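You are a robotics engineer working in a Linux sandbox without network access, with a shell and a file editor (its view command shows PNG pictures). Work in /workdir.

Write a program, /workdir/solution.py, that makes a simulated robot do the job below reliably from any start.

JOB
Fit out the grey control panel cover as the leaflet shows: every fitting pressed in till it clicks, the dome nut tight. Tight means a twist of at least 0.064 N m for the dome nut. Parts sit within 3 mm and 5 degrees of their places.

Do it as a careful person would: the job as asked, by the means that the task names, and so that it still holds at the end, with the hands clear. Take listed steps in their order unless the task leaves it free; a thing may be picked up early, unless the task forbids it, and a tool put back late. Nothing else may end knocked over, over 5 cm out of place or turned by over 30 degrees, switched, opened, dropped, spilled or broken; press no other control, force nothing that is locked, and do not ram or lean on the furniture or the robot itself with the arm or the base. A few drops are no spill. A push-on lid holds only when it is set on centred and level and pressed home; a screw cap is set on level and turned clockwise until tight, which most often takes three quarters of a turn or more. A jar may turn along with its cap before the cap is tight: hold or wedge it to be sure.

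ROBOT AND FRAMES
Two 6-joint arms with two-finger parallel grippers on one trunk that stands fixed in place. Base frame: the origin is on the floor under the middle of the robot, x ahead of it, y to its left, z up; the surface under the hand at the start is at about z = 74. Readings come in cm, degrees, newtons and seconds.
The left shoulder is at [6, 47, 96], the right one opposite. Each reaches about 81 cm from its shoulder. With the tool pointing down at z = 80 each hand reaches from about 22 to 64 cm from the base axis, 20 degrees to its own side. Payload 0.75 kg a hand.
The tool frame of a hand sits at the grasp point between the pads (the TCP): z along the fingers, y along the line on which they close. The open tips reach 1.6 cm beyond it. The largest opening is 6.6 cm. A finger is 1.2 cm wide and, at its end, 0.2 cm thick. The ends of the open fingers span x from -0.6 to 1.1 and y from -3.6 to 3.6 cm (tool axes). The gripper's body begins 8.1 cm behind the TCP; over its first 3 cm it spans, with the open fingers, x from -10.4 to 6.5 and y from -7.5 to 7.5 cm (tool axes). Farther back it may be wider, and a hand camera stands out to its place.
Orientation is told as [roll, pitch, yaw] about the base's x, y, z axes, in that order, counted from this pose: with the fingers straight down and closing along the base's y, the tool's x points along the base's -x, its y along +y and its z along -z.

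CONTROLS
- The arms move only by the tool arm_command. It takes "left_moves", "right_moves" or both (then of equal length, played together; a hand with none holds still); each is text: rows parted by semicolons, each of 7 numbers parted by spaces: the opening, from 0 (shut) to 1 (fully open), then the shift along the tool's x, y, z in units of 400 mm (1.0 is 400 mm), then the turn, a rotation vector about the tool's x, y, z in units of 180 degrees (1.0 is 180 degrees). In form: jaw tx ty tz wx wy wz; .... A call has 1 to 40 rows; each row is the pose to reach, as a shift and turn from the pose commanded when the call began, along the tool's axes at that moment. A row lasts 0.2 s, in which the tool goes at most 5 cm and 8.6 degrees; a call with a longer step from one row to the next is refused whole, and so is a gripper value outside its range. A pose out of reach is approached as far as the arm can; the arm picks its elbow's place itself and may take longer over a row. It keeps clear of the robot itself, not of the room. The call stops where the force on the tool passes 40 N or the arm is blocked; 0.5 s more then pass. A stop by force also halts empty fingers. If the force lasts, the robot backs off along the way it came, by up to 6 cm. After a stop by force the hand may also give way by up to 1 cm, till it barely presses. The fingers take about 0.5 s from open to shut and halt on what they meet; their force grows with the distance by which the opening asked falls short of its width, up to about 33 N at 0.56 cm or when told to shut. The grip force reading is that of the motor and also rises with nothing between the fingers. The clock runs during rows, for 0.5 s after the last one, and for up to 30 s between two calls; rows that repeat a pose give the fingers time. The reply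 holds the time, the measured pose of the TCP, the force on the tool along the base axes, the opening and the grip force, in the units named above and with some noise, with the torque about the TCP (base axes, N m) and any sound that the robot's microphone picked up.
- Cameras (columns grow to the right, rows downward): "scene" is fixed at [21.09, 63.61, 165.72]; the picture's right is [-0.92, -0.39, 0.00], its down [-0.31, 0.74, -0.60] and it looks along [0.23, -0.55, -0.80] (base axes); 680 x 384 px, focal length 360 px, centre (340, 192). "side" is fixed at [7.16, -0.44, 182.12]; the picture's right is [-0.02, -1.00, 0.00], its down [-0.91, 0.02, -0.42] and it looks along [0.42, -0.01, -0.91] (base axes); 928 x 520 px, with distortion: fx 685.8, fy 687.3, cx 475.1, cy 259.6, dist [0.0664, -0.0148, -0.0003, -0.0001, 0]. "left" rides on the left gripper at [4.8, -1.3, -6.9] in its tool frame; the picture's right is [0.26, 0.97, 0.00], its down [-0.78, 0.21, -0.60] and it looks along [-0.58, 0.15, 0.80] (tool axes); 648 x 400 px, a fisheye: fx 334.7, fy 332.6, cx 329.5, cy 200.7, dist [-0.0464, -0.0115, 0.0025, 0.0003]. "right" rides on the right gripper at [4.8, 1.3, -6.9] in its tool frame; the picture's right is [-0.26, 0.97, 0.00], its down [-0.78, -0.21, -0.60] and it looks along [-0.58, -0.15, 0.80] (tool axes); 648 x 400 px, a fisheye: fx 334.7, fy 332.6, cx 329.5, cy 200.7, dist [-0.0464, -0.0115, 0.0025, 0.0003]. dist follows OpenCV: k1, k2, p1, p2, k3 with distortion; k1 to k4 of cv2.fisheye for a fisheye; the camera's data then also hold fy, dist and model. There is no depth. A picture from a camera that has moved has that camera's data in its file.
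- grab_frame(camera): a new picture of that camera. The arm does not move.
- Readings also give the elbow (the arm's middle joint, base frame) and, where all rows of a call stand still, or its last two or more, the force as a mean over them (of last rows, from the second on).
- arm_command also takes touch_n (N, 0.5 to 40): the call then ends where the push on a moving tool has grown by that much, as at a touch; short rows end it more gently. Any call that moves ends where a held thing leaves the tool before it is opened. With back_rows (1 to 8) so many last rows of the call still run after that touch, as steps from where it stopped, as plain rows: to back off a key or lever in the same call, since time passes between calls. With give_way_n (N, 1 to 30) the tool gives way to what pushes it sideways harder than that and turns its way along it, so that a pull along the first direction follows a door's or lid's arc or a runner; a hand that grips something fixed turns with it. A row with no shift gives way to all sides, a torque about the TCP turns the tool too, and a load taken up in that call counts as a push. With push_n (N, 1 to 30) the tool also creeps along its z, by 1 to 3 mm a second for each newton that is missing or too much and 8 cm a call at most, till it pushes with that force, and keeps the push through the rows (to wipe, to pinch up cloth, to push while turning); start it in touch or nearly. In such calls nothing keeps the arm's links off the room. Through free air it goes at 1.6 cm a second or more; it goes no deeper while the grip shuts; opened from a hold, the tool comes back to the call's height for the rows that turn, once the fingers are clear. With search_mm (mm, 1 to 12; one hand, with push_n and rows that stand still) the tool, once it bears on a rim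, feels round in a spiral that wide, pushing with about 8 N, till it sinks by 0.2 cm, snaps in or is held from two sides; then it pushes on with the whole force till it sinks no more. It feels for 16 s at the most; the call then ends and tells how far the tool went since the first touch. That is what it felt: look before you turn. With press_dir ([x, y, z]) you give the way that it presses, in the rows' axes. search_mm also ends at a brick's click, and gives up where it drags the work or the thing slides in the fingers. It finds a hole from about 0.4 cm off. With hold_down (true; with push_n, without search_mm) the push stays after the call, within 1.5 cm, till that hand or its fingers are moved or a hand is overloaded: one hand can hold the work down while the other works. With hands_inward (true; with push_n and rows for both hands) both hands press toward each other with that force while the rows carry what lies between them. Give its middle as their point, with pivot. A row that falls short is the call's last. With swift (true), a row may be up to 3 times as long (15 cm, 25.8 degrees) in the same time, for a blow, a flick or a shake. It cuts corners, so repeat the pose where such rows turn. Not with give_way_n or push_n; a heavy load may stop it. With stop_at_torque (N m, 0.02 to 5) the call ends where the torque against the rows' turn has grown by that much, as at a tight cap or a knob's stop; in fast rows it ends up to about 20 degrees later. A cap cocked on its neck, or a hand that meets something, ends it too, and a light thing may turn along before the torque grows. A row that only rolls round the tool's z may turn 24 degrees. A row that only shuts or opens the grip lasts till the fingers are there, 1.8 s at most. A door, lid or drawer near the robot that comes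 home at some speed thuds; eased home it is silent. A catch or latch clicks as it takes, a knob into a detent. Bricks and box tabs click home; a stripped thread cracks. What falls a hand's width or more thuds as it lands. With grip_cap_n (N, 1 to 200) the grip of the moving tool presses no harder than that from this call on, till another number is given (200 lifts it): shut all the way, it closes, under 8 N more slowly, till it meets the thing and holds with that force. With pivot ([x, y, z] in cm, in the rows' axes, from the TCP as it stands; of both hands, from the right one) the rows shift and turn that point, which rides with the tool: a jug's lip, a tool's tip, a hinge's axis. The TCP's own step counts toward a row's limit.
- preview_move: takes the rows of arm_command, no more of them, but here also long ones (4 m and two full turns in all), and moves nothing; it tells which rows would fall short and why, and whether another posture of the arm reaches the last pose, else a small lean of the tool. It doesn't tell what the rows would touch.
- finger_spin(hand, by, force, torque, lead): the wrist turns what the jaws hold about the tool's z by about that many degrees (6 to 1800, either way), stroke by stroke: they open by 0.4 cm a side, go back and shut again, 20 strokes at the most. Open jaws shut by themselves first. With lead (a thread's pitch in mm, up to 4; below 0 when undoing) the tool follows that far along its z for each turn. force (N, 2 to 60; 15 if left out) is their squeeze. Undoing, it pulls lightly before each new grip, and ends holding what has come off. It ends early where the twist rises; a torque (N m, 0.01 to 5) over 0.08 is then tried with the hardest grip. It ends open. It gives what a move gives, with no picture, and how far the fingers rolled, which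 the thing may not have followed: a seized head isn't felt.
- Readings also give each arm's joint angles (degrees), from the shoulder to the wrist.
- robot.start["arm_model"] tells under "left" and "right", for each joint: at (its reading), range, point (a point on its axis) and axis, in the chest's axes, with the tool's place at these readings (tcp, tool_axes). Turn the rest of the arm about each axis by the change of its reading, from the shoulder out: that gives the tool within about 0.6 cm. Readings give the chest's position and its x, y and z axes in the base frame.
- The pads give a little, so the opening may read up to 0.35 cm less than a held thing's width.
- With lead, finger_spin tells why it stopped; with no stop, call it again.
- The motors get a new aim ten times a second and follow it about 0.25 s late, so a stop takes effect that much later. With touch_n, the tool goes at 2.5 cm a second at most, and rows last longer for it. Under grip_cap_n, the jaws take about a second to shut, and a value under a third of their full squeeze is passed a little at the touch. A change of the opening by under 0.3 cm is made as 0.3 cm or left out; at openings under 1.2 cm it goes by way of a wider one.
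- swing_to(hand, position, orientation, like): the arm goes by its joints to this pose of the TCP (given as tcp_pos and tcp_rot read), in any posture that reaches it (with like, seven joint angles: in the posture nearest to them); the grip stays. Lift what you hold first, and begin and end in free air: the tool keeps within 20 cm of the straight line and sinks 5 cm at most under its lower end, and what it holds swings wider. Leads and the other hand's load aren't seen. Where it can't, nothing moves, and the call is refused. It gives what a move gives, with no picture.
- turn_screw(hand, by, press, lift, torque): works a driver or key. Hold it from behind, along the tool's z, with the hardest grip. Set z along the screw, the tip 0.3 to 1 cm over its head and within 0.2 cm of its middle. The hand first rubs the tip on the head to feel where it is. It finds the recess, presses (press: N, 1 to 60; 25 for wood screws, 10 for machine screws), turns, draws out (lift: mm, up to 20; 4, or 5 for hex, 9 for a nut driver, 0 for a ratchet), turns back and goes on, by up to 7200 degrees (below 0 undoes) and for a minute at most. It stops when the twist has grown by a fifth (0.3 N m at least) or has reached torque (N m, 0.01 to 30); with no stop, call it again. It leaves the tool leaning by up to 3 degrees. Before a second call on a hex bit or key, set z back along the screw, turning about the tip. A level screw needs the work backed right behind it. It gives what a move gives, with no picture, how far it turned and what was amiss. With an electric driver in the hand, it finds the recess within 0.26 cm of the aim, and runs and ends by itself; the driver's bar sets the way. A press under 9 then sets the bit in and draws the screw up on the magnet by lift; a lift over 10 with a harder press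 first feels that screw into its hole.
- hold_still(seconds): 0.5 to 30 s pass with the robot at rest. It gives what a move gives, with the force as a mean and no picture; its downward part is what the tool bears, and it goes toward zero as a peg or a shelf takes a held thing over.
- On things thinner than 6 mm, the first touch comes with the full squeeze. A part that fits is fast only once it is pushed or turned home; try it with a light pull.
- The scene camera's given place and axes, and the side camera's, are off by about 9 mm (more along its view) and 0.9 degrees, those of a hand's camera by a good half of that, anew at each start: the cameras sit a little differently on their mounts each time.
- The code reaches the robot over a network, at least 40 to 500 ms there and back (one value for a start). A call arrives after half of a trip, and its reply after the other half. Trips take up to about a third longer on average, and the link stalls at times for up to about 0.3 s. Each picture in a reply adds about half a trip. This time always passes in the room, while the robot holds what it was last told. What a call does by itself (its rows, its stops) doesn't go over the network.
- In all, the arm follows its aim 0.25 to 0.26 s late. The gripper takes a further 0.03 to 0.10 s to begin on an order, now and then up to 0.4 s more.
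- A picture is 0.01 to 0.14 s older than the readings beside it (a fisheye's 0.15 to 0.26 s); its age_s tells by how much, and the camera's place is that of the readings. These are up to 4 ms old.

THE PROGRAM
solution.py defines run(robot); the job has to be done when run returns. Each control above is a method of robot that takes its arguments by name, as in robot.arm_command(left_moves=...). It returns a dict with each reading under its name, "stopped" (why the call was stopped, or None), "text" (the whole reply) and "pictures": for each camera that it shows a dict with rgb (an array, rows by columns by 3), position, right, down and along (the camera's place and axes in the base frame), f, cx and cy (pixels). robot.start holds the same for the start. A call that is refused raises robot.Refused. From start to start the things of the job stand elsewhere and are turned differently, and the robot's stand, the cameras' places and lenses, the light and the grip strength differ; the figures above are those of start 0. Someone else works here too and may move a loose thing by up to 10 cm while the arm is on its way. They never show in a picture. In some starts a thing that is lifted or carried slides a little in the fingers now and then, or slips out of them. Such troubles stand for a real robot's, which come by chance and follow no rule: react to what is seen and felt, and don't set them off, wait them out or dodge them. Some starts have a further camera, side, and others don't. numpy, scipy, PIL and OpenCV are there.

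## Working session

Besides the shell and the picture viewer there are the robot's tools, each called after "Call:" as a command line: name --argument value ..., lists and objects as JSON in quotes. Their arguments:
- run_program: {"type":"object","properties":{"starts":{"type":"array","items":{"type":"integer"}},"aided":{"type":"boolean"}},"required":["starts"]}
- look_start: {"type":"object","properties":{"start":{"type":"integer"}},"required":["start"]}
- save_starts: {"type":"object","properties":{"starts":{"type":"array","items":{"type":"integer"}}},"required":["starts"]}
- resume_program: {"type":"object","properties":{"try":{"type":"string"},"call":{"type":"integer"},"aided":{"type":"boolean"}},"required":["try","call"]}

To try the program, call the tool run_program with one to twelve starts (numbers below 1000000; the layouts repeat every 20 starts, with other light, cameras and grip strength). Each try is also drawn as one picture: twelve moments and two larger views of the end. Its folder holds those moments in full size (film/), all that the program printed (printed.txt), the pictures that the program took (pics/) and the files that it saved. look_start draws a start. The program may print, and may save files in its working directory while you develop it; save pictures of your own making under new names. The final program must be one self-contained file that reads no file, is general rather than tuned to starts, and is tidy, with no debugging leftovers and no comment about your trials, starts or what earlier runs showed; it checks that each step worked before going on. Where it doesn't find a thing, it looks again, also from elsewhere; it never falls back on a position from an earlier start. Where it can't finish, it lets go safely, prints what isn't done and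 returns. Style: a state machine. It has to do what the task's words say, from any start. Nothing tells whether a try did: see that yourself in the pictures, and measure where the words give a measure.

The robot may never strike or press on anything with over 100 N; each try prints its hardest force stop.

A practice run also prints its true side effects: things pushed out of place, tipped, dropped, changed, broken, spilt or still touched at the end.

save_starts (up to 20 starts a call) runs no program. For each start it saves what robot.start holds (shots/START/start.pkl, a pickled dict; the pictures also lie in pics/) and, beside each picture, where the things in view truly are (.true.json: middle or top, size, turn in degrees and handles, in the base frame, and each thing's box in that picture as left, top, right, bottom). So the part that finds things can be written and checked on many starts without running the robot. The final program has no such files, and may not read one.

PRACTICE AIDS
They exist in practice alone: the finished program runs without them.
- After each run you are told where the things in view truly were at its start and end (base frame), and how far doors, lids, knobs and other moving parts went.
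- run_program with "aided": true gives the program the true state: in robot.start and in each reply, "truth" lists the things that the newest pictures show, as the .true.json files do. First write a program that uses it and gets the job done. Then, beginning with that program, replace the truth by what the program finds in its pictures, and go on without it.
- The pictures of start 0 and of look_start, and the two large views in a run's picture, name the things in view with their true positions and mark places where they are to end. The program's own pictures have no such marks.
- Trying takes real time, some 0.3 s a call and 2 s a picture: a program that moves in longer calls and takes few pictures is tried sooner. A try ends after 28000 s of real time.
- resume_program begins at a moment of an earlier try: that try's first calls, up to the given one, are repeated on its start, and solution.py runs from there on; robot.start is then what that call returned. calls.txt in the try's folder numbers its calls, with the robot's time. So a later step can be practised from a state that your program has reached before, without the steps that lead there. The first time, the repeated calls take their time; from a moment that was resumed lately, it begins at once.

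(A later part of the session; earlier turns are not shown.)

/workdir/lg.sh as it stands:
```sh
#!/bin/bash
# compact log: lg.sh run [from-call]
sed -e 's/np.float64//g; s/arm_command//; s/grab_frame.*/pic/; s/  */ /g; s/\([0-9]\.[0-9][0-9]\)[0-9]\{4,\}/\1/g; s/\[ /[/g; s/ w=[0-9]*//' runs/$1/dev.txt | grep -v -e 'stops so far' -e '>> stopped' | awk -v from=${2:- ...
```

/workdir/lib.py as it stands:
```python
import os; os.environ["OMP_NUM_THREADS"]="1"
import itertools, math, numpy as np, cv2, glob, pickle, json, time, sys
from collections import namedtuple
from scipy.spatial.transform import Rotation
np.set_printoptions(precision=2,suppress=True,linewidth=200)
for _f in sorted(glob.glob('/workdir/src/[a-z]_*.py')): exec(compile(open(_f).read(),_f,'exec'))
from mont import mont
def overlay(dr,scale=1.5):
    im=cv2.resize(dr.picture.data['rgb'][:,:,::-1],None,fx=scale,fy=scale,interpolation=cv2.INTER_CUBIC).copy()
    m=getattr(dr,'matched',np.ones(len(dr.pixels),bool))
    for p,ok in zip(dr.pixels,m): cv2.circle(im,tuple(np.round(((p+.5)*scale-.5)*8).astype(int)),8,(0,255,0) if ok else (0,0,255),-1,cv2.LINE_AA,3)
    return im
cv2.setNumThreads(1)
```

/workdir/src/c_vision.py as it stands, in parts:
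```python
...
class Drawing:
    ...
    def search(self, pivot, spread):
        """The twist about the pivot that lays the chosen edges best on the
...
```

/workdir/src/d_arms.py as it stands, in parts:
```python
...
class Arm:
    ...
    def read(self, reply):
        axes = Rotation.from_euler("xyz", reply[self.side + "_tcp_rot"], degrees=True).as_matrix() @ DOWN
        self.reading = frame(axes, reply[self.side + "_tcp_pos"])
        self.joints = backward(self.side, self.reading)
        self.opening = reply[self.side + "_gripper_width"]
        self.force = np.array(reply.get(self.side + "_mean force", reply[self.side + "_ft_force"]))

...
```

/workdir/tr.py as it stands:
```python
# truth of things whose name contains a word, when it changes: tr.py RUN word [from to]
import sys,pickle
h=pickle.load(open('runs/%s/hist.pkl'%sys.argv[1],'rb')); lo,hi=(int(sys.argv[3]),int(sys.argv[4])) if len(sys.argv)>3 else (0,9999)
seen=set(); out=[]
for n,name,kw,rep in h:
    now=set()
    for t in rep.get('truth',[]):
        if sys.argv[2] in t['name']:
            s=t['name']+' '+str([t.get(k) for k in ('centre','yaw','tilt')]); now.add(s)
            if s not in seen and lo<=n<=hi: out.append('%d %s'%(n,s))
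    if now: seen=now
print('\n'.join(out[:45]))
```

View /workdir/v/a.png

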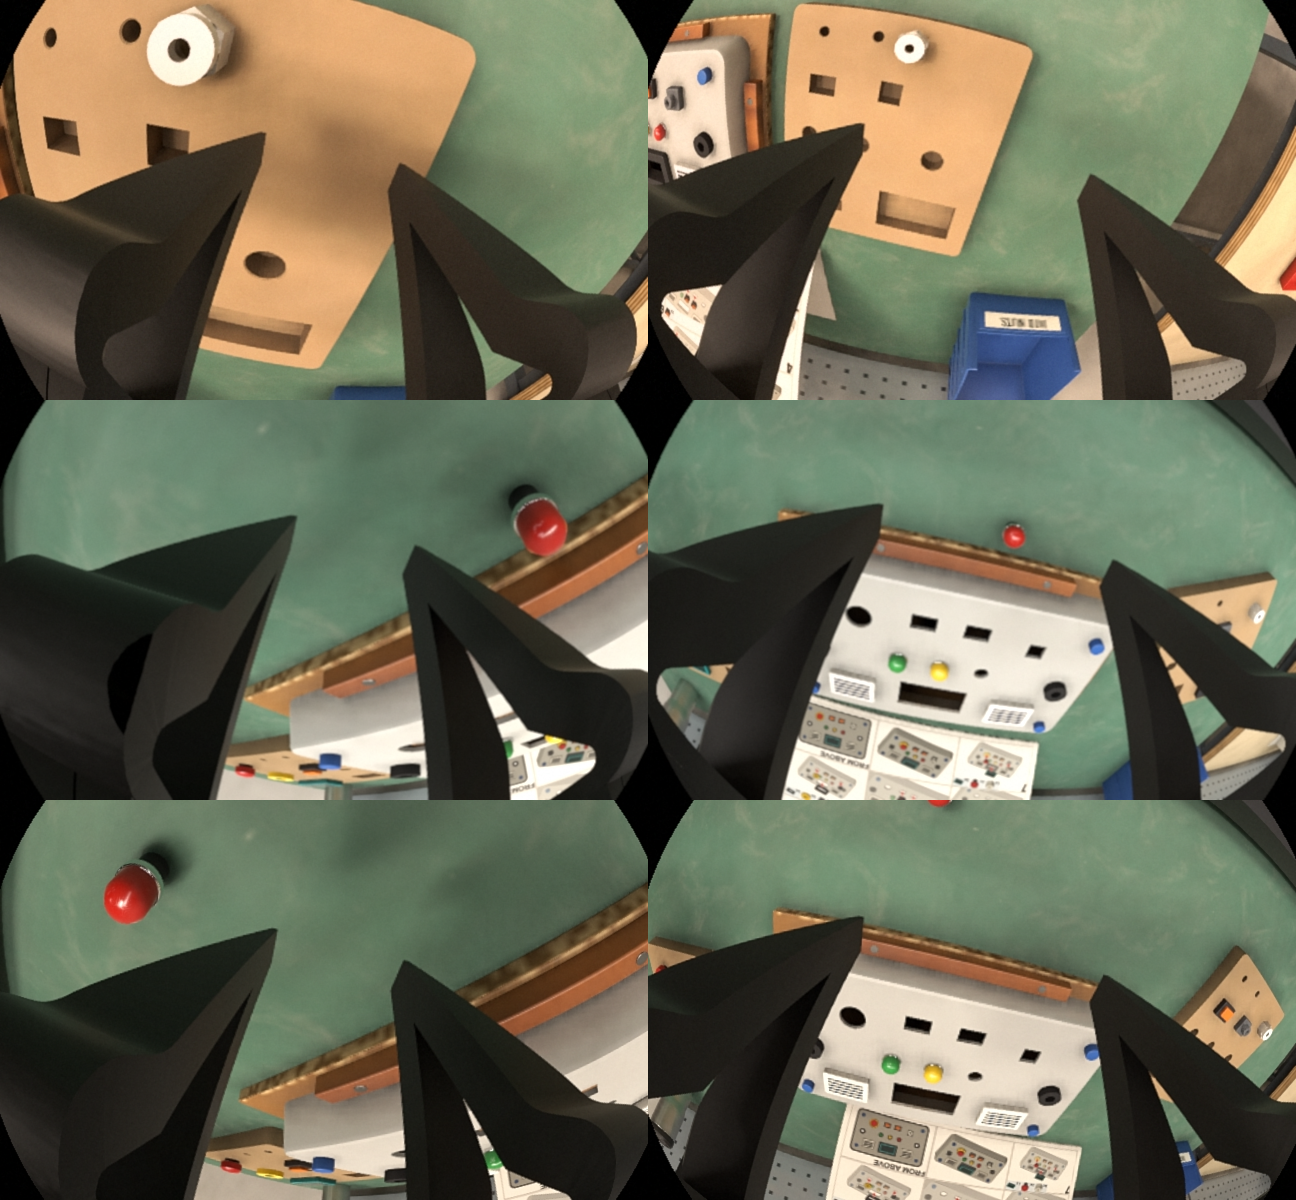

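```bash
cd /workdir; cat > t14.py <<'EOF'
from rp import *
import re
rows=[]
for l in open('o1.txt').readlines()+open('o2.txt').readlines():
    if 'true' not in l or 'old' in l[:4]: continue
    run='016_start'+l.split()[0]; n=int(l.split('#')[1].split()[0]); lean=int(re.search(r'ln *(-?\d+)',l).group(1))
    t,c,h,r=[np.array([float(x) for x in v.split()]) for v in re.findall(r'\[(.*?)\]',l)[:4]]
    txt=open('runs/%s/dev.txt'%run).read().split('#%d t='%n)[1].split('RESULT')[0].split('== aim')[0]
    p=[(float(a),float(b)) for a,b in re.findall(r'depth (\S+) Fz (\S+)',txt) if float(a)<.3]
    if p:
        d,f=np.median(p,0); d-=c[2]+h[2]; rows.append((d,f,math.tan(math.radians(30-lean)),r[0])); 
        if lean<=0: print(l[:35],'depth %.2f F %2.0f res %.2f'%(d,f,r[0]))
d,f,t,r=np.array(rows).T
print(len(d),d.mean(),d.std(),np.polyfit(f,d,1))
A=np.column_stack([(d-d.mean())*t,t]); k=np.linalg.lstsq(A,r,rcond=None)[0]; print(k,r.std(),(r-A@k).std())
EOF
python t14.py; grep -e hooked -e drawn runs/016_start*/dev.txt
```

```text
0 #101 r grommet yaw -139 ln-15 n 9 depth -0.01 F  4 res 0.21
0 #131 l grille  yaw -179 ln-15 n 3 depth 0.01 F 14 res -0.05
0 #149 l grommet yaw  151 ln  0 n 1 depth 0.24 F  7 res 0.08
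0 #239 l key     yaw -179 ln -5 n11 depth 0.11 F 11 res 0.08
0 #282 l key     yaw   90 ln-15 n15 depth 0.20 F 10 res 0.12
0 #331 l bezel   yaw -179 ln-20 n 4 depth -0.01 F  5 res -0.03
0 #356 r collar  yaw -149 ln-15 n 2 depth -0.02 F 12 res -0.07
1 # 25 l rivet   yaw  150 ln  0 n10 depth 0.13 F 14 res 0.23
1 # 81 r rivet   yaw -139 ln  0 n 2 depth 0.03 F 12 res 0.04
1 #124 r grommet yaw -140 ln-15 n 2 depth 0.06 F  8 res 0.04
1 #201 l yellow  yaw  140 ln-15 n 2 depth 0.10 F 11 res 0.20
1 #229 l red lam yaw  140 ln-10 n 5 depth 0.00 F 13 res -0.04
3 # 60 r rivet   yaw -130 ln  0 n15 depth 0.02 F 12 res 0.09
3 #111 r grommet yaw -140 ln-15 n 3 depth 0.12 F  7 res 0.04
3 #151 l grommet yaw  150 ln -5 n 6 depth 0.11 F  5 res 0.06
3 #193 l yellow  yaw  139 ln-20 n 2 depth -0.05 F  9 res -0.04
3 #281 l gland   yaw  180 ln  0 n 2 depth 0.04 F 16 res 0.02
10 # 99 r grommet yaw -141 ln-15 n  depth 0.07 F  6 res 0.13
10 #137 l grommet yaw  150 ln -5 n  depth 0.36 F 10 res 0.04
10 #174 l yellow  yaw  139 ln-20 n  depth 0.01 F 10 res -0.03
10 #213 l key     yaw  179 ln -5 n  depth 0.06 F 12 res -0.01
10 #247 r collar  yaw -151 ln-10 n  depth 0.06 F 12 res 0.03
17 #105 r grommet yaw -140 ln-15 n  depth 0.13 F  4 res 0.00
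17 #143 l grommet yaw  149 ln -5 n  depth 0.17 F  6 res -0.00
17 #182 l yellow  yaw  139 ln-15 n  depth 0.13 F 10 res 0.01
17 #264 l gland   yaw   89 ln  0 n  depth 0.07 F 14 res -0.02
7 #101 r grommet yaw -139 ln-15 n 2 depth 0.01 F  7 res -0.05
7 #177 l yellow  yaw  140 ln-20 n 2 depth -0.05 F 12 res 0.11
7 #208 l red lam yaw  140 ln-15 n 3 depth 0.02 F 12 res -0.01
7 #254 l key     yaw   91 ln-15 n 2 depth -0.16 F 15 res -0.10
7 #307 r collar  yaw -150 ln-15 n 4 depth -0.05 F 11 res -0.04
48 0.057812499999999996 0.08674619498139387 [-0.01  0.13]
[0.44 0.04] 0.08564299283783947 0.08044527482496942
runs/016_start15/dev.txt:    hooked [ 0.78 -0.14  2.36] [ 9.5 -1.9  1.8]
runs/016_start15/dev.txt:    drawn [-1.72  0.22 -0.37] for [-1.98  0.31  0.  ] [13.5 -2.3  3. ]
runs/016_start15/dev.txt:    hooked [0.31 0.02 1.21] [-4.5 -2.5 27.7]
runs/016_start15/dev.txt:    drawn [-0.99 -0.23  0.09] for [-1.84 -0.79  0.  ] [14.6  5.3  4. ]
runs/016_start15/dev.txt:    hooked [0.33 0.09 1.33] [-7.1 -3.6 31. ]
runs/016_start15/dev.txt:    drawn [2.02 0.88 0.02] for [ 1.84  0.79 -0.  ] [-16.1  -7.4  24.2]
runs/016_start15/dev.txt:    hooked [ 0.93 -0.09  2.18] [-7.5  2.7 27.3]
runs/016_start15/dev.txt:    drawn [ 1.95 -0.37  0.02] for [ 1.98 -0.31 -0.  ] [-19.8   3.6  22.3]
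runs/016_start3/dev.txt:    hooked [-0.02  0.17  0.13] [2.1 1.5 3.4]
runs/016_start3/dev.txt:    drawn [-2.16 -0.8   0.28] for [-2.55 -0.92  0.  ] [17.7  6.1 -4.9]
runs/016_start3/dev.txt:    hooked [-0.21  0.04 -0.06] [-0.1 -0.5  5. ]
runs/016_start3/dev.txt:    drawn [2.59 0.91 0.26] for [ 2.55  0.92 -0.  ] [-18.1  -7.1   6.4]
runs/016_start7/dev.txt:    hooked [-0.18  0.18  0.03] [2.  1.3 3.3]
runs/016_start7/dev.txt:    drawn [-7.32 -2.53  0.47] for [-7.76 -2.53  0.  ] [14.7  5.2 -4.6]
runs/016_start7/dev.txt:    hooked [-0.07  0.07 -0.09] [3.5 1.5 2.1]
runs/016_start7/dev.txt:    drawn [7.54 2.48 0.31] for [ 7.76  2.53 -0.  ] [5.3 2.6 2. ]
```

```bash
cd /workdir; python tr.py 016_start10 lens 192 203; python tr.py 016_start17 lens 198 209;  ./lg.sh 016_start3 313 316 | cut -c1-150; cat > t15.py <<'EOF'
# search simulation
import numpy as np, cv2
rng=np.random.default_rng(0)
grid=np.mgrid[-0.6:0.601:0.025,-0.6:0.601:0.025]
def best(misses,s,k,w,pw):
    b=(1+(grid**2).sum(0)/s**2)**-pw
    for m in misses: b=b*(1-k*np.exp(-(((grid-m[:,None,None])**2).sum(0)/w**2)**2))
    c=cv2.GaussianBlur(b,(0,0),3.0); return grid.reshape(2,-1)[:,c.argmax()]
for cap in (.08,.11):
  for s,k,w,pw in ((.13,.85,.09,2),(.15,.9,.11,2),(.15,.9,.13,2),(.15,.9,.11,1.5),(.2,.95,.13,2)):
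    N={}
    for name,sig in (('good',.065),('bad',.2)):
        n=[]
        for t in range(150):
            h=rng.normal(size=2)*sig*(1.2,.8); M=[]
            while len(M)<60:
                p=best(M,s,k,w,pw)+rng.normal(size=2)*.055
                if np.linalg.norm(p-h)<cap: break
                M.append(p+rng.normal(size=2)*.02)
            n.append(len(M)+1)
        N[name]=(round(np.mean(n),1),int(np.percentile(n,90)),int(np.percentile(n,98)))
    print(cap,s,k,w,pw,N)
EOF
python t15.py | sed 's/np.float64//g'
```

```text
193 lamp lens [[33.0, 3.4, 75.9], -50.0, 0]
194 lamp lens [[33.1, 3.4, 75.4], -49.0, 0]
196 lamp lens [[33.1, 3.3, 75.4], -49.0, 0]
199 lamp lens [[37.9, 8.5, 75.4], -48.0, 0]
199 lamp lens [[33.0, 3.3, 75.7], -49.0, 1]
200 lamp lens [[33.1, 3.4, 75.4], -49.0, 0]
205 lamp lens [[27.1, -0.5, 75.4], -49.0, 0]
#313 t=696.5 l rows 3 p[58.74, 4.95, 83.49] F[0.6, -0.4, -6.3] w5.57 g0
 == choose
 PLAN nut left 0.1 Grasp(heading=180, lean=0, tip=array([-0.28, 0. , 0.3 ]), width=2.38, cost=0.0) 
 == approach
#314 t=702.5 l rows 26 p[44.65, 44.92, 80.79] F[2.16, 0.13, 4.48] w3.77 g0
#315 t=702.5 pic
 left 0.40 surprise -1.0
#316 t=702.5 pic
 left 0.40 surprise -1.0
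 == give_up
 RESULT GIVE UP nut left 3.77
0.08 0.13 0.85 0.09 2 {'good': ((3.3), 6, 18), 'bad': ((21.9), 61, 61)}
0.08 0.15 0.9 0.11 2 {'good': ((5.9), 10, 53), 'bad': ((20.9), 61, 61)}
0.08 0.15 0.9 0.13 2 {'good': ((6.5), 13, 61), 'bad': ((20.8), 61, 61)}
0.08 0.15 0.9 0.11 1.5 {'good': ((7.2), 17, 61), 'bad': ((19.4), 61, 61)}
0.08 0.2 0.95 0.13 2 {'good': ((8.9), 33, 61), 'bad': ((22.5), 61, 61)}
0.11 0.13 0.85 0.09 2 {'good': ((1.9), 4, 7), 'bad': ((15.2), 39, 57)}
0.11 0.15 0.9 0.11 2 {'good': ((2.0), 3, 8), 'bad': ((12.3), 31, 56)}
0.11 0.15 0.9 0.13 2 {'good': ((2.1), 4, 6), 'bad': ((13.6), 40, 61)}
0.11 0.15 0.9 0.11 1.5 {'good': ((2.2), 5, 10), 'bad': ((13.2), 30, 61)}
0.11 0.2 0.95 0.13 2 {'good': ((2.0), 3, 8), 'bad': ((13.3), 32, 61)}
```

```bash
cd /workdir; wc -l src/*.py; cat src/a_geom.py src/d_arms.py
```

```text
  108 src/a_geom.py
  137 src/b_model.py
  343 src/c_vision.py
  192 src/d_arms.py
  112 src/e_kit.py
  130 src/f_bench.py
  372 src/g_job.py
 1394 total
# ---------------------------------------------------------------- geometry
# Poses are 4 x 4 matrices; lengths are in cm and angles in degrees.

DOWN = np.diag([-1.0, 1.0, -1.0])           # tool axes at roll = pitch = yaw = 0


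def turn(axis, angle):
    """Rotation matrix about the x (0), y (1) or z (2) axis."""
    c, s = math.cos(math.radians(angle)), math.sin(math.radians(angle))
    i, j = (axis + 1) % 3, (axis + 2) % 3
    m = np.eye(3)
    m[i, i], m[i, j], m[j, i], m[j, j] = c, -s, s, c
    return m


def frame(rotation=None, origin=(0.0, 0.0, 0.0)):
    m = np.eye(4)
    if rotation is not None:
        m[:3, :3] = rotation
    m[:3, 3] = origin
    return m


def shift(x=0.0, y=0.0, z=0.0):
    return frame(None, (x, y, z))


def level(x, y, z, yaw=0.0):
    return frame(turn(2, yaw), (x, y, z))


def inverse(m):
    return frame(m[:3, :3].T, -m[:3, :3].T @ m[:3, 3])


def apply(m, points):
    return np.asarray(points, float) @ m[:3, :3].T + m[:3, 3]


def to_twist(m):
    """Shift and rotation vector of a pose, as six numbers."""
    return np.r_[m[:3, 3], Rotation.from_matrix(m[:3, :3]).as_rotvec(degrees=True)]


def from_twist(twist):
    return frame(Rotation.from_rotvec(twist[3:], degrees=True).as_matrix(), twist[:3])


def yaw_of(m):
    return math.degrees(math.atan2(m[1, 0] - m[0, 1], m[0, 0] + m[1, 1]))


def tilt_of(m):
    return math.degrees(math.acos(min(1.0, max(-1.0, m[2, 2]))))


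def wrap(angle, period=360.0):
    return (angle + period / 2) % period - period / 2


def leaning(heading, lean, tip):
    """Tool pose with the fingers' ends at `tip`. The camera's side of the hand
    faces `heading`, and the fingers slant that way by `lean`."""
    axes = turn(2, heading) @ turn(1, -lean) @ DOWN @ turn(2, 180)
    return frame(axes, np.asarray(tip, float) - axes @ FINGERTIP)


def between(a, b, fraction):
    """The pose that lies part of the way from a to b."""
    axes = a[:3, :3] @ from_twist(to_twist(inverse(a) @ b) * fraction)[:3, :3]
    return frame(axes, a[:3, 3] + (b[:3, 3] - a[:3, 3]) * fraction)


# The joints, from the shoulder out: waist, upper arm, elbow, forearm roll, wrist pitch, wrist roll.
UPPER_ARM, FOREARM, HAND = 30.594, 30.0, 19.974
SHOULDER = {"left": np.array([6.0, 47.0, 96.0]), "right": np.array([6.0, -47.0, 96.0])}
WRIST_TO_TOOL = np.array([[0.0, 0, 1], [0, 1, 0], [-1, 0, 0]])


def forward(side, q):
    upper = turn(2, q[0]) @ turn(1, q[1])
    fore = upper @ turn(1, q[2])
    hand = fore @ turn(0, q[3]) @ turn(1, q[4]) @ turn(0, q[5])
    return frame(hand @ WRIST_TO_TOOL,
                 SHOULDER[side] + UPPER_ARM * upper[:, 0] + FOREARM * fore[:, 0] + HAND * hand[:, 0])


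def stretch(side, pose):
    """Distance from the shoulder to the wrist."""
    return np.linalg.norm(pose[:3, 3] - HAND * pose[:3, 2] - SHOULDER[side])


def backward(side, pose):
    """Joint angles for a tool pose, with the elbow up and the wrist bent down."""
    wrist = pose[:3, 3] - HAND * pose[:3, 2] - SHOULDER[side]
    distance = np.linalg.norm(wrist)
    bend = math.acos(np.clip((distance ** 2 - UPPER_ARM ** 2 - FOREARM ** 2) / (2 * UPPER_ARM * FOREARM), -1, 0.995))
    rise = math.asin(wrist[2] / distance) + math.atan2(FOREARM * math.sin(bend), UPPER_ARM + FOREARM * math.cos(bend))
    arm = np.degrees([math.atan2(wrist[1], wrist[0]), -rise, bend])
    m = (turn(2, arm[0]) @ turn(1, arm[1] + arm[2])).T @ pose[:3, :3] @ WRIST_TO_TOOL.T
    return np.r_[arm, np.degrees([math.atan2(m[1, 0], -m[2, 0]), math.acos(np.clip(m[0, 0], -1, 1)),
                                  math.atan2(m[0, 1], m[0, 2])])]


def tip_jacobian(side, q):
    """Shift of the fingers' ends for a degree of each joint (3 x 6)."""
    tips = [apply(forward(side, q + step), FINGERTIP) for step in np.vstack([np.zeros(6), 0.01 * np.eye(6)])]
    return (np.array(tips[1:]) - tips[0]).T / 0.01
# -------------------------------------------------------------------- arms

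FULL_OPENING = 6.59
CRUISE = 85.5                                # height of the fingertips on their way
SAG = np.array([0.0, -0.35, -0.15, 0.0, 0.0, 0.0])       # how far a motor's aim leads its joint at rest
PLAY = np.array([0.1, 0.85, 0.5, 0.15, 0.25, 0.15])      # and by how much more while it moves
STIFFNESS = np.array([43.0, 265.0, 227.0, 10.4, 37.0, 10.4])     # of the joints, N m per radian


class Survey:
    """A Kalman filter over the zero errors of the joints and over the places
    (x, y, z, yaw) of the two boards and the cover."""

    ZEROS = {"left": slice(0, 6), "right": slice(6, 12)}
    PLACES = {"left": slice(12, 16), "right": slice(16, 20), "cover": slice(20, 24)}
    NOISE = np.array([0.1, 0.1, 0.1, 0.3, 0.3, 0.3])

    def __init__(self):
        self.state = np.zeros(24)
        self.covariance = np.diag(np.r_[np.tile([1.5, 1.2, 1.5, 3.0, 3.0, 2.0], 2), np.ones(12)] ** 2)

    def zero(self, side):
        return self.state[self.ZEROS[side]]

    def place(self, name):
        return level(*self.state[self.PLACES[name]])

    def locate(self, name, place, spread):
        """Forgets where a thing was and starts again from a rough place."""
        slot = self.PLACES[name]
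        self.state[slot] = place
        self.covariance[slot, :] = self.covariance[:, slot] = 0.0
        self.covariance[slot, slot] = np.diag(np.square(spread))

    def _mismatch(self, state, arm, name, seen):
        """The twist about the fingertips from where a thing should be to where it was seen."""
        hand = forward(arm.side, arm.joints + state[self.ZEROS[arm.side]])
        pivot = shift(*apply(hand, FINGERTIP))
        return to_twist(inverse(pivot) @ hand @ seen @ inverse(level(*state[self.PLACES[name]])) @ pivot)

    def _slope(self, state, arm, name, seen):
        base, slope = self._mismatch(state, arm, name, seen), np.zeros((6, 24))
        for i in np.r_[self.ZEROS[arm.side], self.PLACES[name]]:
            slope[:, i] = (self._mismatch(state + 1e-4 * np.eye(24)[i], arm, name, seen) - base) / 1e-4
        return base, slope

    def spread(self, arm, name):
        """How far a thing may be seen off its place, as a twist about the fingertips."""
        _, slope = self._slope(self.state, arm, name, inverse(arm.pose) @ self.place(name))
        return np.sqrt(np.diag(slope @ self.covariance @ slope.T) + self.NOISE ** 2)

    def loosen(self, name, distance):
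        """Allows for a thing having been nudged."""
        slot = self.PLACES[name]
        self.covariance[slot, slot] += np.diag(np.square([distance, distance, 0.0, 3 * distance]))

    def surprise(self, arm, name, seen, covariance):
        """How many standard deviations lie between a sighting and what was expected."""
        mismatch, slope = self._slope(self.state, arm, name, seen)
        total = slope @ self.covariance @ slope.T + covariance + np.diag(self.NOISE ** 2)
        return math.sqrt(mismatch @ np.linalg.solve(total, mismatch))

    def update(self, arm, name, seen, covariance):
        state = self.state
        for _ in range(3):
            mismatch, slope = self._slope(state, arm, name, seen)
            total = slope @ self.covariance @ slope.T + covariance + np.diag(self.NOISE ** 2)
            gain = self.covariance @ slope.T @ np.linalg.inv(total)
            state = self.state - gain @ (mismatch + slope @ (self.state - state))
        self.state, self.covariance = state, self.covariance - gain @ total @ gain.T


class Arm:
    """One arm. Goals are true poses: the joints' zero errors and their
    friction are allowed for on the way to the motors."""

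    def __init__(self, robot, side, survey):
        self.robot, self.side, self.survey = robot, side, survey
        self.read(robot.start)
        self.aim, self.slack = self.joints + SAG, np.zeros(6)
        self.jaw = min(self.opening, FULL_OPENING)
        self.mount = None                    # the tool's pose in its camera's frame
        self.sounds = []                     # fittings snapping in and popping out

    def read(self, reply):
        axes = Rotation.from_euler("xyz", reply[self.side + "_tcp_rot"], degrees=True).as_matrix() @ DOWN
        self.reading = frame(axes, reply[self.side + "_tcp_pos"])
        self.joints = backward(self.side, self.reading)
        self.opening = reply[self.side + "_gripper_width"]
        self.force = np.array(reply.get(self.side + "_mean force", reply[self.side + "_ft_force"]))

    @property
    def pose(self):
        return forward(self.side, self.joints + self.survey.zero(self.side))

    @property
    def tip(self):
        return apply(self.pose, FINGERTIP)

    def joints_for(self, pose):
        return backward(self.side, pose) - self.survey.zero(self.side)

    def send(self, aims, **options):
        """Plays the motors' aims as rows, with more rows where a step is too long."""
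        path = [(self.aim, forward(self.side, self.aim))]
        for aim in aims:
            start = path[-1][0]
            step = to_twist(inverse(path[-1][1]) @ forward(self.side, aim))
            most = 22.0 if np.array_equal(aim[:5], start[:5]) else 7.8
            count = 1 + int(max(np.linalg.norm(step[:3]) / 4.5, np.linalg.norm(step[3:]) / most))
            path += [(q, forward(self.side, q)) for q in np.linspace(start, aim, count + 1)[1:]]
        for first in range(0, len(path) - 1, 40):
            base, rows = inverse(path[first][1]), []
            for self.aim, pose in path[first + 1:first + 41]:
                twist = to_twist(base @ pose) / (40, 40, 40, 180, 180, 180)
                rows.append(" ".join(f"{value:.6f}" for value in (self.jaw / FULL_OPENING, *twist)))
            reply = self.robot.arm_command(**{self.side + "_moves": ";".join(rows)}, **options)
            self.read(reply)
            self.sounds += [sound for sound in ("snap", "pop") if sound in reply["text"].partition("heard")[2]]
            if reply["stopped"]:
                self.aim = self.joints + SAG + PLAY * self.slack
                break
        return reply

    def follow(self, path, **options):
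        """Moves through a list of joint readings, leading each joint by its friction."""
        previous, aims = self.joints, []
        for q in path:
            self.slack = np.clip(self.slack + (q - previous) / (0.03 + 0.1 * PLAY), -1, 1)
            aims.append(q + SAG + PLAY * self.slack)
            previous = q
        return self.send(aims + aims[-1:], **options)

    def glide(self, path):
        """Follows a path that ends in free air, and learns from where the joints come to rest."""
        before = self.joints
        reply = self.follow(path)
        lead = self.aim - self.joints - SAG
        stuck = np.abs(self.joints - before) < 0.1
        self.slack = np.where(stuck, np.clip(lead / PLAY, -1, 1), self.slack)
        far = np.abs(self.joints - before).max() > 8
        self.aim = self.aim - (0.8 if far else 0.4) * (lead - PLAY * self.slack)
        return reply

    def line(self, start, goal, step):
        distance = np.linalg.norm(to_twist(inverse(start) @ goal) * (1, 1, 1, 0.4, 0.4, 0.4))
        distance = max(distance, 0.35 * np.abs(backward(self.side, goal) - backward(self.side, start))[:3].max())
        return [self.joints_for(between(start, goal, f)) for f in np.linspace(0, 1, 2 + int(distance / step))[1:]]

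    def move(self, goal, step=1.0):
        """Goes straight to a pose in free air."""
        return self.glide(self.line(self.pose, goal, step))

    def reach(self, goal, step=0.2):
        """Goes straight and slowly to a pose, expecting to touch something."""
        return self.follow(self.line(self.pose, goal, step))

    def relax(self):
        """Stops pushing."""
        self.slack = np.zeros(6)
        return self.send([self.joints + SAG] * 2)

    def settle(self, goal, sideways, upward, tries=4):
        """Goes straight to a pose, and again until the fingertips are that near it."""
        for _ in range(tries):
            self.move(goal)
            miss = self.tip - apply(goal, FINGERTIP)
            if np.hypot(*miss[:2]) < sideways and abs(miss[2]) < upward:
                return True
        return False

    def travel(self, goal, height=CRUISE, path=()):
        """Rises, swings over by the joints and comes down on the goal from above."""
        start = forward(self.side, path[-1] + self.survey.zero(self.side)) if len(path) else self.pose
        low, high = (apply(p, FINGERTIP)[2] for p in (start, goal))
        up, over = shift(z=max(height - low, 0.0)) @ start, shift(z=max(height - high, 1.0)) @ goal
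        a, b = backward(self.side, up), backward(self.side, over)
        count = 3 + int(max(np.linalg.norm(up[:3, 3] - over[:3, 3]) / 3.2, np.abs(b - a).max() / 6.0))
        swing = [forward(self.side, a + (b - a) * (f - 0.1 * math.sin(2 * math.pi * f)))
                 for f in np.linspace(0, 1, count + 1)[1:]]
        swing = [self.joints_for(shift(z=max(height - apply(p, FINGERTIP)[2], 0.0)) @ p) for p in swing]
        down = self.line(over, goal, 1.5)
        return self.glide(list(path) + self.line(start, up, 2.0) + swing + down + down[-1:])

    def grip(self, opening, rows=2, **options):
        self.jaw = min(opening, FULL_OPENING)
        return self.send([self.aim] * rows, **options)

    def yielding(self, force):
        """How far the joints give, in degrees, when the fingertips push with a force (N)."""
        lever = tip_jacobian(self.side, self.joints) * 0.573
        return np.degrees(lever.T @ force / STIFFNESS)
```

```bash
cd /workdir; cat src/g_job.py
```

```text
# ----------------------------------------------------------------- the job

RELAY = (33.0, 3.0)                          # where one hand stands a fitting for the other
HANDLE = {"left": (-7.0, 4.0), "right": (-7.0, -4.5)}    # an empty pocket near a board's middle
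ROLL = np.eye(6)[5]


def likeliest_hole(misses):
    """Where to try next, as an offset from the place where the hole was seen."""
    grid = np.mgrid[-0.4:0.401:0.025, -0.4:0.401:0.025]
    belief = (1 + (grid ** 2).sum(0) / 0.13 ** 2) ** -2
    for miss in misses:
        belief *= 1 - 0.85 * np.exp(-((grid - miss[:, None, None]) ** 2).sum(0) / 0.1 ** 2)
    chance = cv2.GaussianBlur(belief, (0, 0), 2.5)
    return grid.reshape(2, -1)[:, chance.argmax()]


def outward_from(side, point):
    """The level direction from a shoulder to a point."""
    direction = (point - SHOULDER[side]) * (1, 1, 0)
    return direction / np.linalg.norm(direction)


class Job:
    """The state machine. Each state is a method that returns the next state."""

    def __init__(self, robot):
        self.robot, self.bench = robot, Bench(robot)
        self.arm = self.bench.arms["left"]
        self.part = self.plan = self.source = self.seat = None
        self.relay = None                    # where the fitting is to stand on the table first
        self.dragged = {}                    # how far boards have been drawn nearer
        self.misses, self.drift = [], np.zeros(2)

    # Helpers.

    def use(self, side):
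        """Takes up work with one arm, with the other out of its way."""
        self.arm = self.bench.arms[side]
        self.park("left" if side == "right" else "right")
        return self.arm

    def park(self, side):
        arm, outward = self.bench.arms[side], OUTWARD[side]
        if outward * arm.tip[1] < 22:
            arm.travel(leaning(180 - 15 * outward, 0, (40, 36 * outward, 90)))

    def look(self, carrier, held=None):
        """A view of a board or the cover, and its pose (None if it isn't made out)."""
        for _ in range(2):
            view = View(self.robot, self.arm)
            masks = silhouettes(view.picture, held.whole, self.arm.mount @ held.pose, 10) if held else ()
            pose = self.bench.measure(view, carrier, masks=masks)
            sketch(view, carrier)  # dev
            note(carrier, "%.2f" % view.drawing.score, "surprise %.1f" % getattr(view, "surprise", -1))  # dev
            if pose is not None:
                break
        return view, pose

    def holding(self):
        squash = 1.4 if self.part.kind == "grommet" else 0.45
        return -squash < self.arm.opening - self.plan.grasp.width < 0.45

    def raised(self, height):
        """The hand's pose with the held fitting so high above its seat."""
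        return shift(z=height) @ self.seat @ inverse(self.part.pose)

    def offset(self):
        """The twist from the seat to the held fitting, in the base's axes."""
        at = shift(*self.seat[:3, 3])
        return to_twist(inverse(at) @ self.arm.pose @ self.part.pose @ inverse(self.seat) @ at)

    def snapped(self):
        return self.arm.sounds[-1:] == ["snap"]

    def bear_down(self, most):
        """Pushes straight down, harder and harder, until a snap is heard."""
        arm, rest, force = self.arm, self.arm.aim, 0
        while not self.snapped() and force < most:
            harder = force + (6 if force else 12)
            reply = arm.send([rest + arm.yielding((0, 0, -f)) for f in np.r_[np.linspace(force, harder, 4)[1:], harder]])
            force = harder
            note("force", force, arm.tip, arm.force)  # dev
            if reply["stopped"]:
                return
        if force:
            arm.send([rest + arm.yielding((0, 0, -force / 2)), rest, rest])

    def slide_board(self, side, by):
        """Draws a board along with the shut fingertips in an empty pocket."""
        arm = self.use(side)

        def hand(height, moved=0.0):
            pocket = apply(board, (*HANDLE[side], height)) + moved * by
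            heading = math.degrees(math.atan2(*(SHOULDER[side] - pocket)[1::-1]))
            poses = [leaning(heading, lean, pocket) for lean in (0, -10, -20)]
            return next((pose for pose in poses if stretch(side, pose) < 56.5), poses[-1])

        board, arm.jaw = self.bench.survey.place(side), 0.0
        arm.travel(hand(1.5))
        board = self.look(side)[1]
        if board is None:
            return False
        arm.move(hand(0.5), 0.5)
        start = hand(-0.65)
        arm.reach(start)
        note("hooked", arm.tip - apply(start, FINGERTIP), arm.force)  # dev
        before = arm.tip
        arm.reach(shift(*by) @ start, 0.4)
        note("drawn", arm.tip - before, "for", by, arm.force)  # dev
        arm.relax()
        moved = (arm.tip - before) * (1, 1, 0)
        arm.move(shift(z=5.0) @ arm.pose)
        self.bench.survey.locate(side, (*(board[:3, 3] + moved), yaw_of(board)), (0.7, 0.7, 0.05, 4.0))
        return self.look(side)[1] is not None

    # States.

    def survey(self):
        bench = self.bench
        for side, arm in bench.arms.items():
            arm.travel(leaning(180, -5, (46, 28 * OUTWARD[side] + 5, 101)), height=101)
        for side, arm in bench.arms.items():
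            view = View(self.robot, arm)
            ok = bench.calibrate(view)
            note("calibrated", ok)  # dev
            for carrier in (side, "cover"):
                pose = bench.measure(view, carrier, bench.search(view, carrier) if "left" in (side, carrier) or carrier == side else None)
                sketch(view, carrier)  # dev
                note(side, carrier, "%.2f" % view.drawing.score, bench.survey.state[12:])  # dev
        return self.choose

    def choose(self):
        bench = self.bench
        waiting = [part for part in bench.parts if not part.done]
        for side, by in self.dragged.items():
            if not any(part.carrier == side for part in waiting):
                del self.dragged[side]
                self.slide_board(side, -by)
                break
        if not waiting:
            return self.finish
        part = self.part = min(waiting, key=lambda p: (p.step, p.carrier != "table", p.carrier != self.arm.side))
        source, seat = bench.where(part), bench.survey.place("cover") @ part.seat
        self.plan, self.relay = plan_move(part, bench.arms, source, seat), None
        if self.plan.cost > 9 and part.carrier != "table":
            for yaw in range(-30, 31, 15) if not part.round else (0,):
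                stand = level(*RELAY, TABLE + part.size.peg, yaw)
                first, second = plan_move(part, bench.arms, source, stand), plan_move(part, bench.arms, stand, seat)
                total = 4 + 0.4 * first.cost + second.cost
                if total < self.plan.cost:
                    self.plan, self.relay = first._replace(cost=total), stand
        note("PLAN", part.kind, self.plan.side, "%.1f" % self.plan.cost, self.plan.grasp, "relay" if self.relay is not None else "")  # dev
        if part.carrier in BOARDS and part.carrier not in self.dragged and part.step > 4 and (
                self.plan.side is None or stretch(self.plan.side, hand_on(source @ self.plan.source, self.plan.grasp)) > 58):
            return self.draw_nearer
        if self.plan.side is None:
            return self.give_up
        self.use(self.plan.side)
        return self.approach

    def draw_nearer(self):
        side, place = self.part.carrier, self.bench.where(self.part)[:3, 3]
        distance = np.clip(math.dist(place[:2], SHOULDER[side][:2]) - 56.0, 2.0, 10.0)
        self.dragged[side] = -distance * outward_from(side, apply(self.bench.survey.place(side), (*HANDLE[side], 0)))
        return self.choose if self.slide_board(side, self.dragged[side]) else self.give_up

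    def approach(self):
        bench, part, arm, plan = self.bench, self.part, self.arm, self.plan
        arm.jaw = min(plan.grasp.width + 1.4, FULL_OPENING)
        above = shift(z=part.size.height + 1.0)
        arm.travel(above @ hand_on(bench.where(part) @ plan.source, plan.grasp))
        for _ in range(3):
            if part.carrier == "table":
                view = View(self.robot, arm)
                self.source, score = bench.loose(view, part, (0.3, 0.3, 0.02, 0.1, 0.1, 0.01 if part.round else 4))
            else:
                view, base = self.look(part.carrier)
                if base is None:
                    return self.give_up
                self.source, score = bench.refine(view, part, base, (0.1, 0.1, 0.01, 0.1, 0.1, 0.01 if part.round else 2))
            sketch(view, "part")  # dev
            goal = hand_on(self.source @ plan.source, plan.grasp)
            miss = to_twist(inverse(shift(*arm.tip)) @ arm.pose @ inverse(above @ goal) @ shift(*arm.tip))
            note("part %.2f" % score, "off", to_twist(inverse(bench.where(part)) @ self.source), "miss", miss)  # dev
            if score < 0.25:
                return self.give_up
            if np.abs(miss[:3]).max() < 0.6 and np.abs(miss[3:]).max() < 2.5:
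                break
            arm.move(above @ goal, 0.5)
        if np.hypot(*miss[:2]) > 0.25:
            arm.move(shift(z=-0.6) @ above @ goal)
        arm.settle(goal, 0.15, 0.13, 3)
        note("down", arm.tip - apply(goal, FINGERTIP))  # dev
        return self.grasp

    def grasp(self):
        part, arm, plan = self.part, self.arm, self.plan
        arm.grip(0, grip_cap_n={"grommet": 6, "nut": 20}.get(part.kind, 200))
        note("opening", arm.opening, "for", plan.grasp.width)  # dev
        if not self.holding():
            return self.give_up
        # The pads square the fitting up between them; along them it stays where it was.
        meant = hand_on(self.source @ plan.source, plan.grasp) @ shift(*FINGERTIP)
        slip = to_twist(inverse(arm.pose @ shift(*FINGERTIP)) @ meant)
        note("slip", slip)  # dev
        part.carrier = arm.side + " hand"
        part.pose = (shift(*FINGERTIP) @ from_twist(slip * (1, 0, 1, 0, 1, 0)) @ shift(*-FINGERTIP)
                     @ inverse(hand_on(np.eye(4), plan.grasp)))
        self.misses, self.drift = [], np.zeros(2)
        return self.carry

    def carry(self):
        part, arm = self.part, self.arm
        place = self.bench.survey.place("cover") @ part.seat if self.relay is None else self.relay
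        if part.kind == "nut":               # leave the wrist room to turn it
            rolls = [backward(arm.side, place @ choice @ inverse(part.pose))[5] for choice in turns(part)]
            self.plan = self.plan._replace(target=turns(part)[np.abs(np.add(rolls, 125)).argmin()])
        self.seat = place @ self.plan.target
        lift = arm.line(arm.pose, shift(z=part.size.peg + 0.6) @ arm.pose, 0.5)
        arm.travel(self.raised(1.2 if self.relay is not None else max(part.size.peg, 0.6) + 1.2), path=lift)
        return self.aim if self.holding() else self.give_up

    def aim(self):
        bench, part, arm = self.bench, self.part, self.arm
        view, cover = self.look("cover", part) if self.relay is None else (View(self.robot, arm), None)
        held, score = bench.in_hand(view, part, (0.25, 0.03, 0.25, 0.5, 1.5, 0.5))
        sketch(view, "held")  # dev
        note("held %.2f" % score, "slid", to_twist(inverse(part.pose) @ held))  # dev
        if self.relay is not None:
            return self.stand
        if cover is None:
            return self.give_up
        self.seat = cover @ part.seat @ self.plan.target
        note("vs survey", to_twist(inverse(bench.survey.place("cover") @ part.seat) @ cover @ part.seat), "off", self.offset())  # dev
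        arm.sounds.clear()
        return self.screw if part.kind == "nut" else self.insert

    def stand(self):
        part, arm = self.part, self.arm
        arm.move(self.raised(0.5))
        arm.reach(self.raised(-0.3), 0.15)
        note("stood", self.offset())  # dev
        arm.relax()
        pose = arm.pose @ part.pose @ inverse(self.plan.target)
        part.carrier, part.pose = "table", level(*pose[:2, 3], self.seat[2, 3], 0 if part.round else yaw_of(pose))
        arm.grip(self.plan.grasp.width + 1.4)
        arm.move(shift(z=part.size.height + 1.0) @ arm.pose)
        return self.choose

    def peck(self, level, depth):
        """Comes down on the likeliest place of the hole, always from the same side so
        that the joints' friction acts alike. Returns how far below `level` it got."""
        arm, aside = self.arm, likeliest_hole(self.misses)
        outward = outward_from(arm.side, self.seat[:3, 3])
        back = -0.35 * outward + 0.25 * np.cross(outward, (0, 0, 1))
        heights = [0.9, 0.9, 0.7, 0.5, 0.35, 0.2] + list(np.linspace(0.05, -depth, 2 + int(depth / 0.2)))
        path = [shift(*(np.r_[aside - self.drift, 0] + share * back)) @ self.raised(level + height)
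                for share, height in itertools.zip_longest((1, 1, 0.4), heights, fillvalue=0)]
        lift = shift(z=max(level + 0.6 - self.offset()[2], 0.0)) @ arm.pose
        arm.follow([arm.joints_for(pose) for pose in [lift] + path])
        landed = self.offset()
        note("peck", aside, "landed", landed, "depth %.2f" % (level - landed[2]), "Fz %.0f" % arm.force[2])  # dev
        self.drift += 0.4 * np.clip(landed[:2] - aside, -0.2, 0.2)
        self.misses.append(landed[:2])
        return level - landed[2]

    def insert(self):
        arm, peg = self.arm, self.part.size.peg
        depth = self.peck(peg, 0.55 if self.part.kind == "grommet" else 0.7)
        if not self.holding():
            return self.give_up
        if self.snapped() or depth > 0.4 or (depth > 0.25 and arm.force[2] < 7):
            return self.press
        if len(self.misses) % 5:
            return self.insert
        arm.move(self.raised(peg + 1.4), 0.4)
        return self.aim if len(self.misses) < 15 else self.give_up

    def press(self):
        part, arm = self.part, self.arm
        arm.reach(shift(*self.offset()[:2]) @ self.raised(-0.1))
        note("home", self.offset())  # dev
        if part.kind not in ("grommet", "bezel", "window", "collar"):
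            self.bear_down(24)
        part.done = self.snapped() or part.kind == "collar"
        return self.release

    def push(self):
        bench, part = self.bench, self.part
        plan = plan_push(part, bench.arms, self.seat)
        note("PUSH", plan.side, "%.1f" % plan.cost, plan.grasp)  # dev
        arm = self.use(plan.side)
        arm.jaw, goal = plan.grasp.width, hand_on(self.seat, plan.grasp)
        arm.travel(shift(z=1.2) @ goal, height=self.seat[2, 3] + part.size.height + 2.0)
        arm.move(shift(z=0.6) @ goal)
        note("above", arm.tip - apply(goal, FINGERTIP))  # dev
        arm.sounds.clear()
        arm.reach(goal)
        note("on", arm.tip - apply(goal, FINGERTIP), arm.force)  # dev
        self.bear_down(30)
        note("RESULT pushed", part.kind, self.snapped())  # dev
        part.done = True
        arm.move(shift(z=2.0) @ arm.pose)
        return self.choose

    def screw(self):
        arm = self.arm
        arm.settle(self.raised(1.25), 0.08, 0.2, 3)
        note("above", self.offset())  # dev
        arm.reach(self.raised(0.25), 0.15)
        note("landed", self.offset(), arm.force)  # dev
        turned, tight = 0.0, False
        for _ in range(7):
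            start = arm.joints[5]
            step = 10.0 if turned < 800 else 6.0
            reply = arm.send([arm.aim + ROLL * a for a in np.arange(step, 150 - start, step)], stop_at_torque=0.13)
            turned += arm.joints[5] - start
            note("turned %.0f" % turned, self.offset()[:3], arm.force, reply[arm.side + "_wrist_torque"], arm.opening)  # dev
            if reply["stopped"]:
                for _ in range(6):
                    before = arm.joints[5]
                    reply = arm.send([arm.aim + ROLL * 1.2] * 4)
                    twist = reply[arm.side + "_wrist_torque"][2]
                    note("twist", twist, "lag %.2f" % (arm.aim[5] - arm.joints[5]), "moved %.2f" % (arm.joints[5] - before))  # dev
                    tight = twist > 0.2
                    if tight:
                        break
            if tight:
                break
            if arm.joints[5] > 100:
                arm.relax()
                arm.grip(self.plan.grasp.width + 1.4)
                arm.send([arm.aim - ROLL * 300] * 2)
                arm.grip(0)
                note("regrip", self.offset()[:3], arm.opening)  # dev
            arm.send([arm.aim + arm.yielding((0, 0, -6))] * 2)
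        note("RESULT nut", tight, turned, arm.sounds)  # dev
        self.part.done = True
        return self.release

    def release(self):
        part, arm = self.part, self.arm
        arm.relax()
        arm.grip(self.plan.grasp.width + 1.0)
        note("RESULT", part.kind, part.done, len(self.misses), arm.sounds)  # dev
        part.carrier, part.pose = "cover", part.seat
        arm.move(shift(z=part.size.height + 1.0) @ arm.pose)
        view, cover = self.look("cover")
        if cover is not None:  # dev
            pose, score = self.bench.refine(view, part, cover, (0.1, 0.1, 0.3, 2, 2, 0.01 if part.round else 2), True)  # dev
            note("seated %.2f" % score, to_twist(inverse(cover @ part.seat) @ pose))  # dev
            sketch(view, "seated")  # dev
        return self.choose if part.done else self.push

    def give_up(self):
        part, arm = self.part, self.arm
        note("RESULT GIVE UP", part.kind, part.carrier, arm.opening)  # dev
        self.robot.grab_frame(camera=arm.side)
        self.robot.grab_frame(camera="side" if "side" in self.robot.start["pictures"] else "scene")
        if "hand" in part.carrier and arm.opening > 0.5:
            arm.travel(leaning(180, 0, (25, 15 * OUTWARD[arm.side], 77)))
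        arm.grip(FULL_OPENING)
        arm.travel(leaning(180, 0, (*np.clip(arm.tip[:2] - (3, 0), (25, -50), (48, 50)), 95)), height=95)
        self.robot.grab_frame(camera=arm.side)
        part.done, part.carrier = True, "lost"
        return self.choose

    def finish(self):
        for side in self.bench.arms:
            self.park(side)
        return None
```

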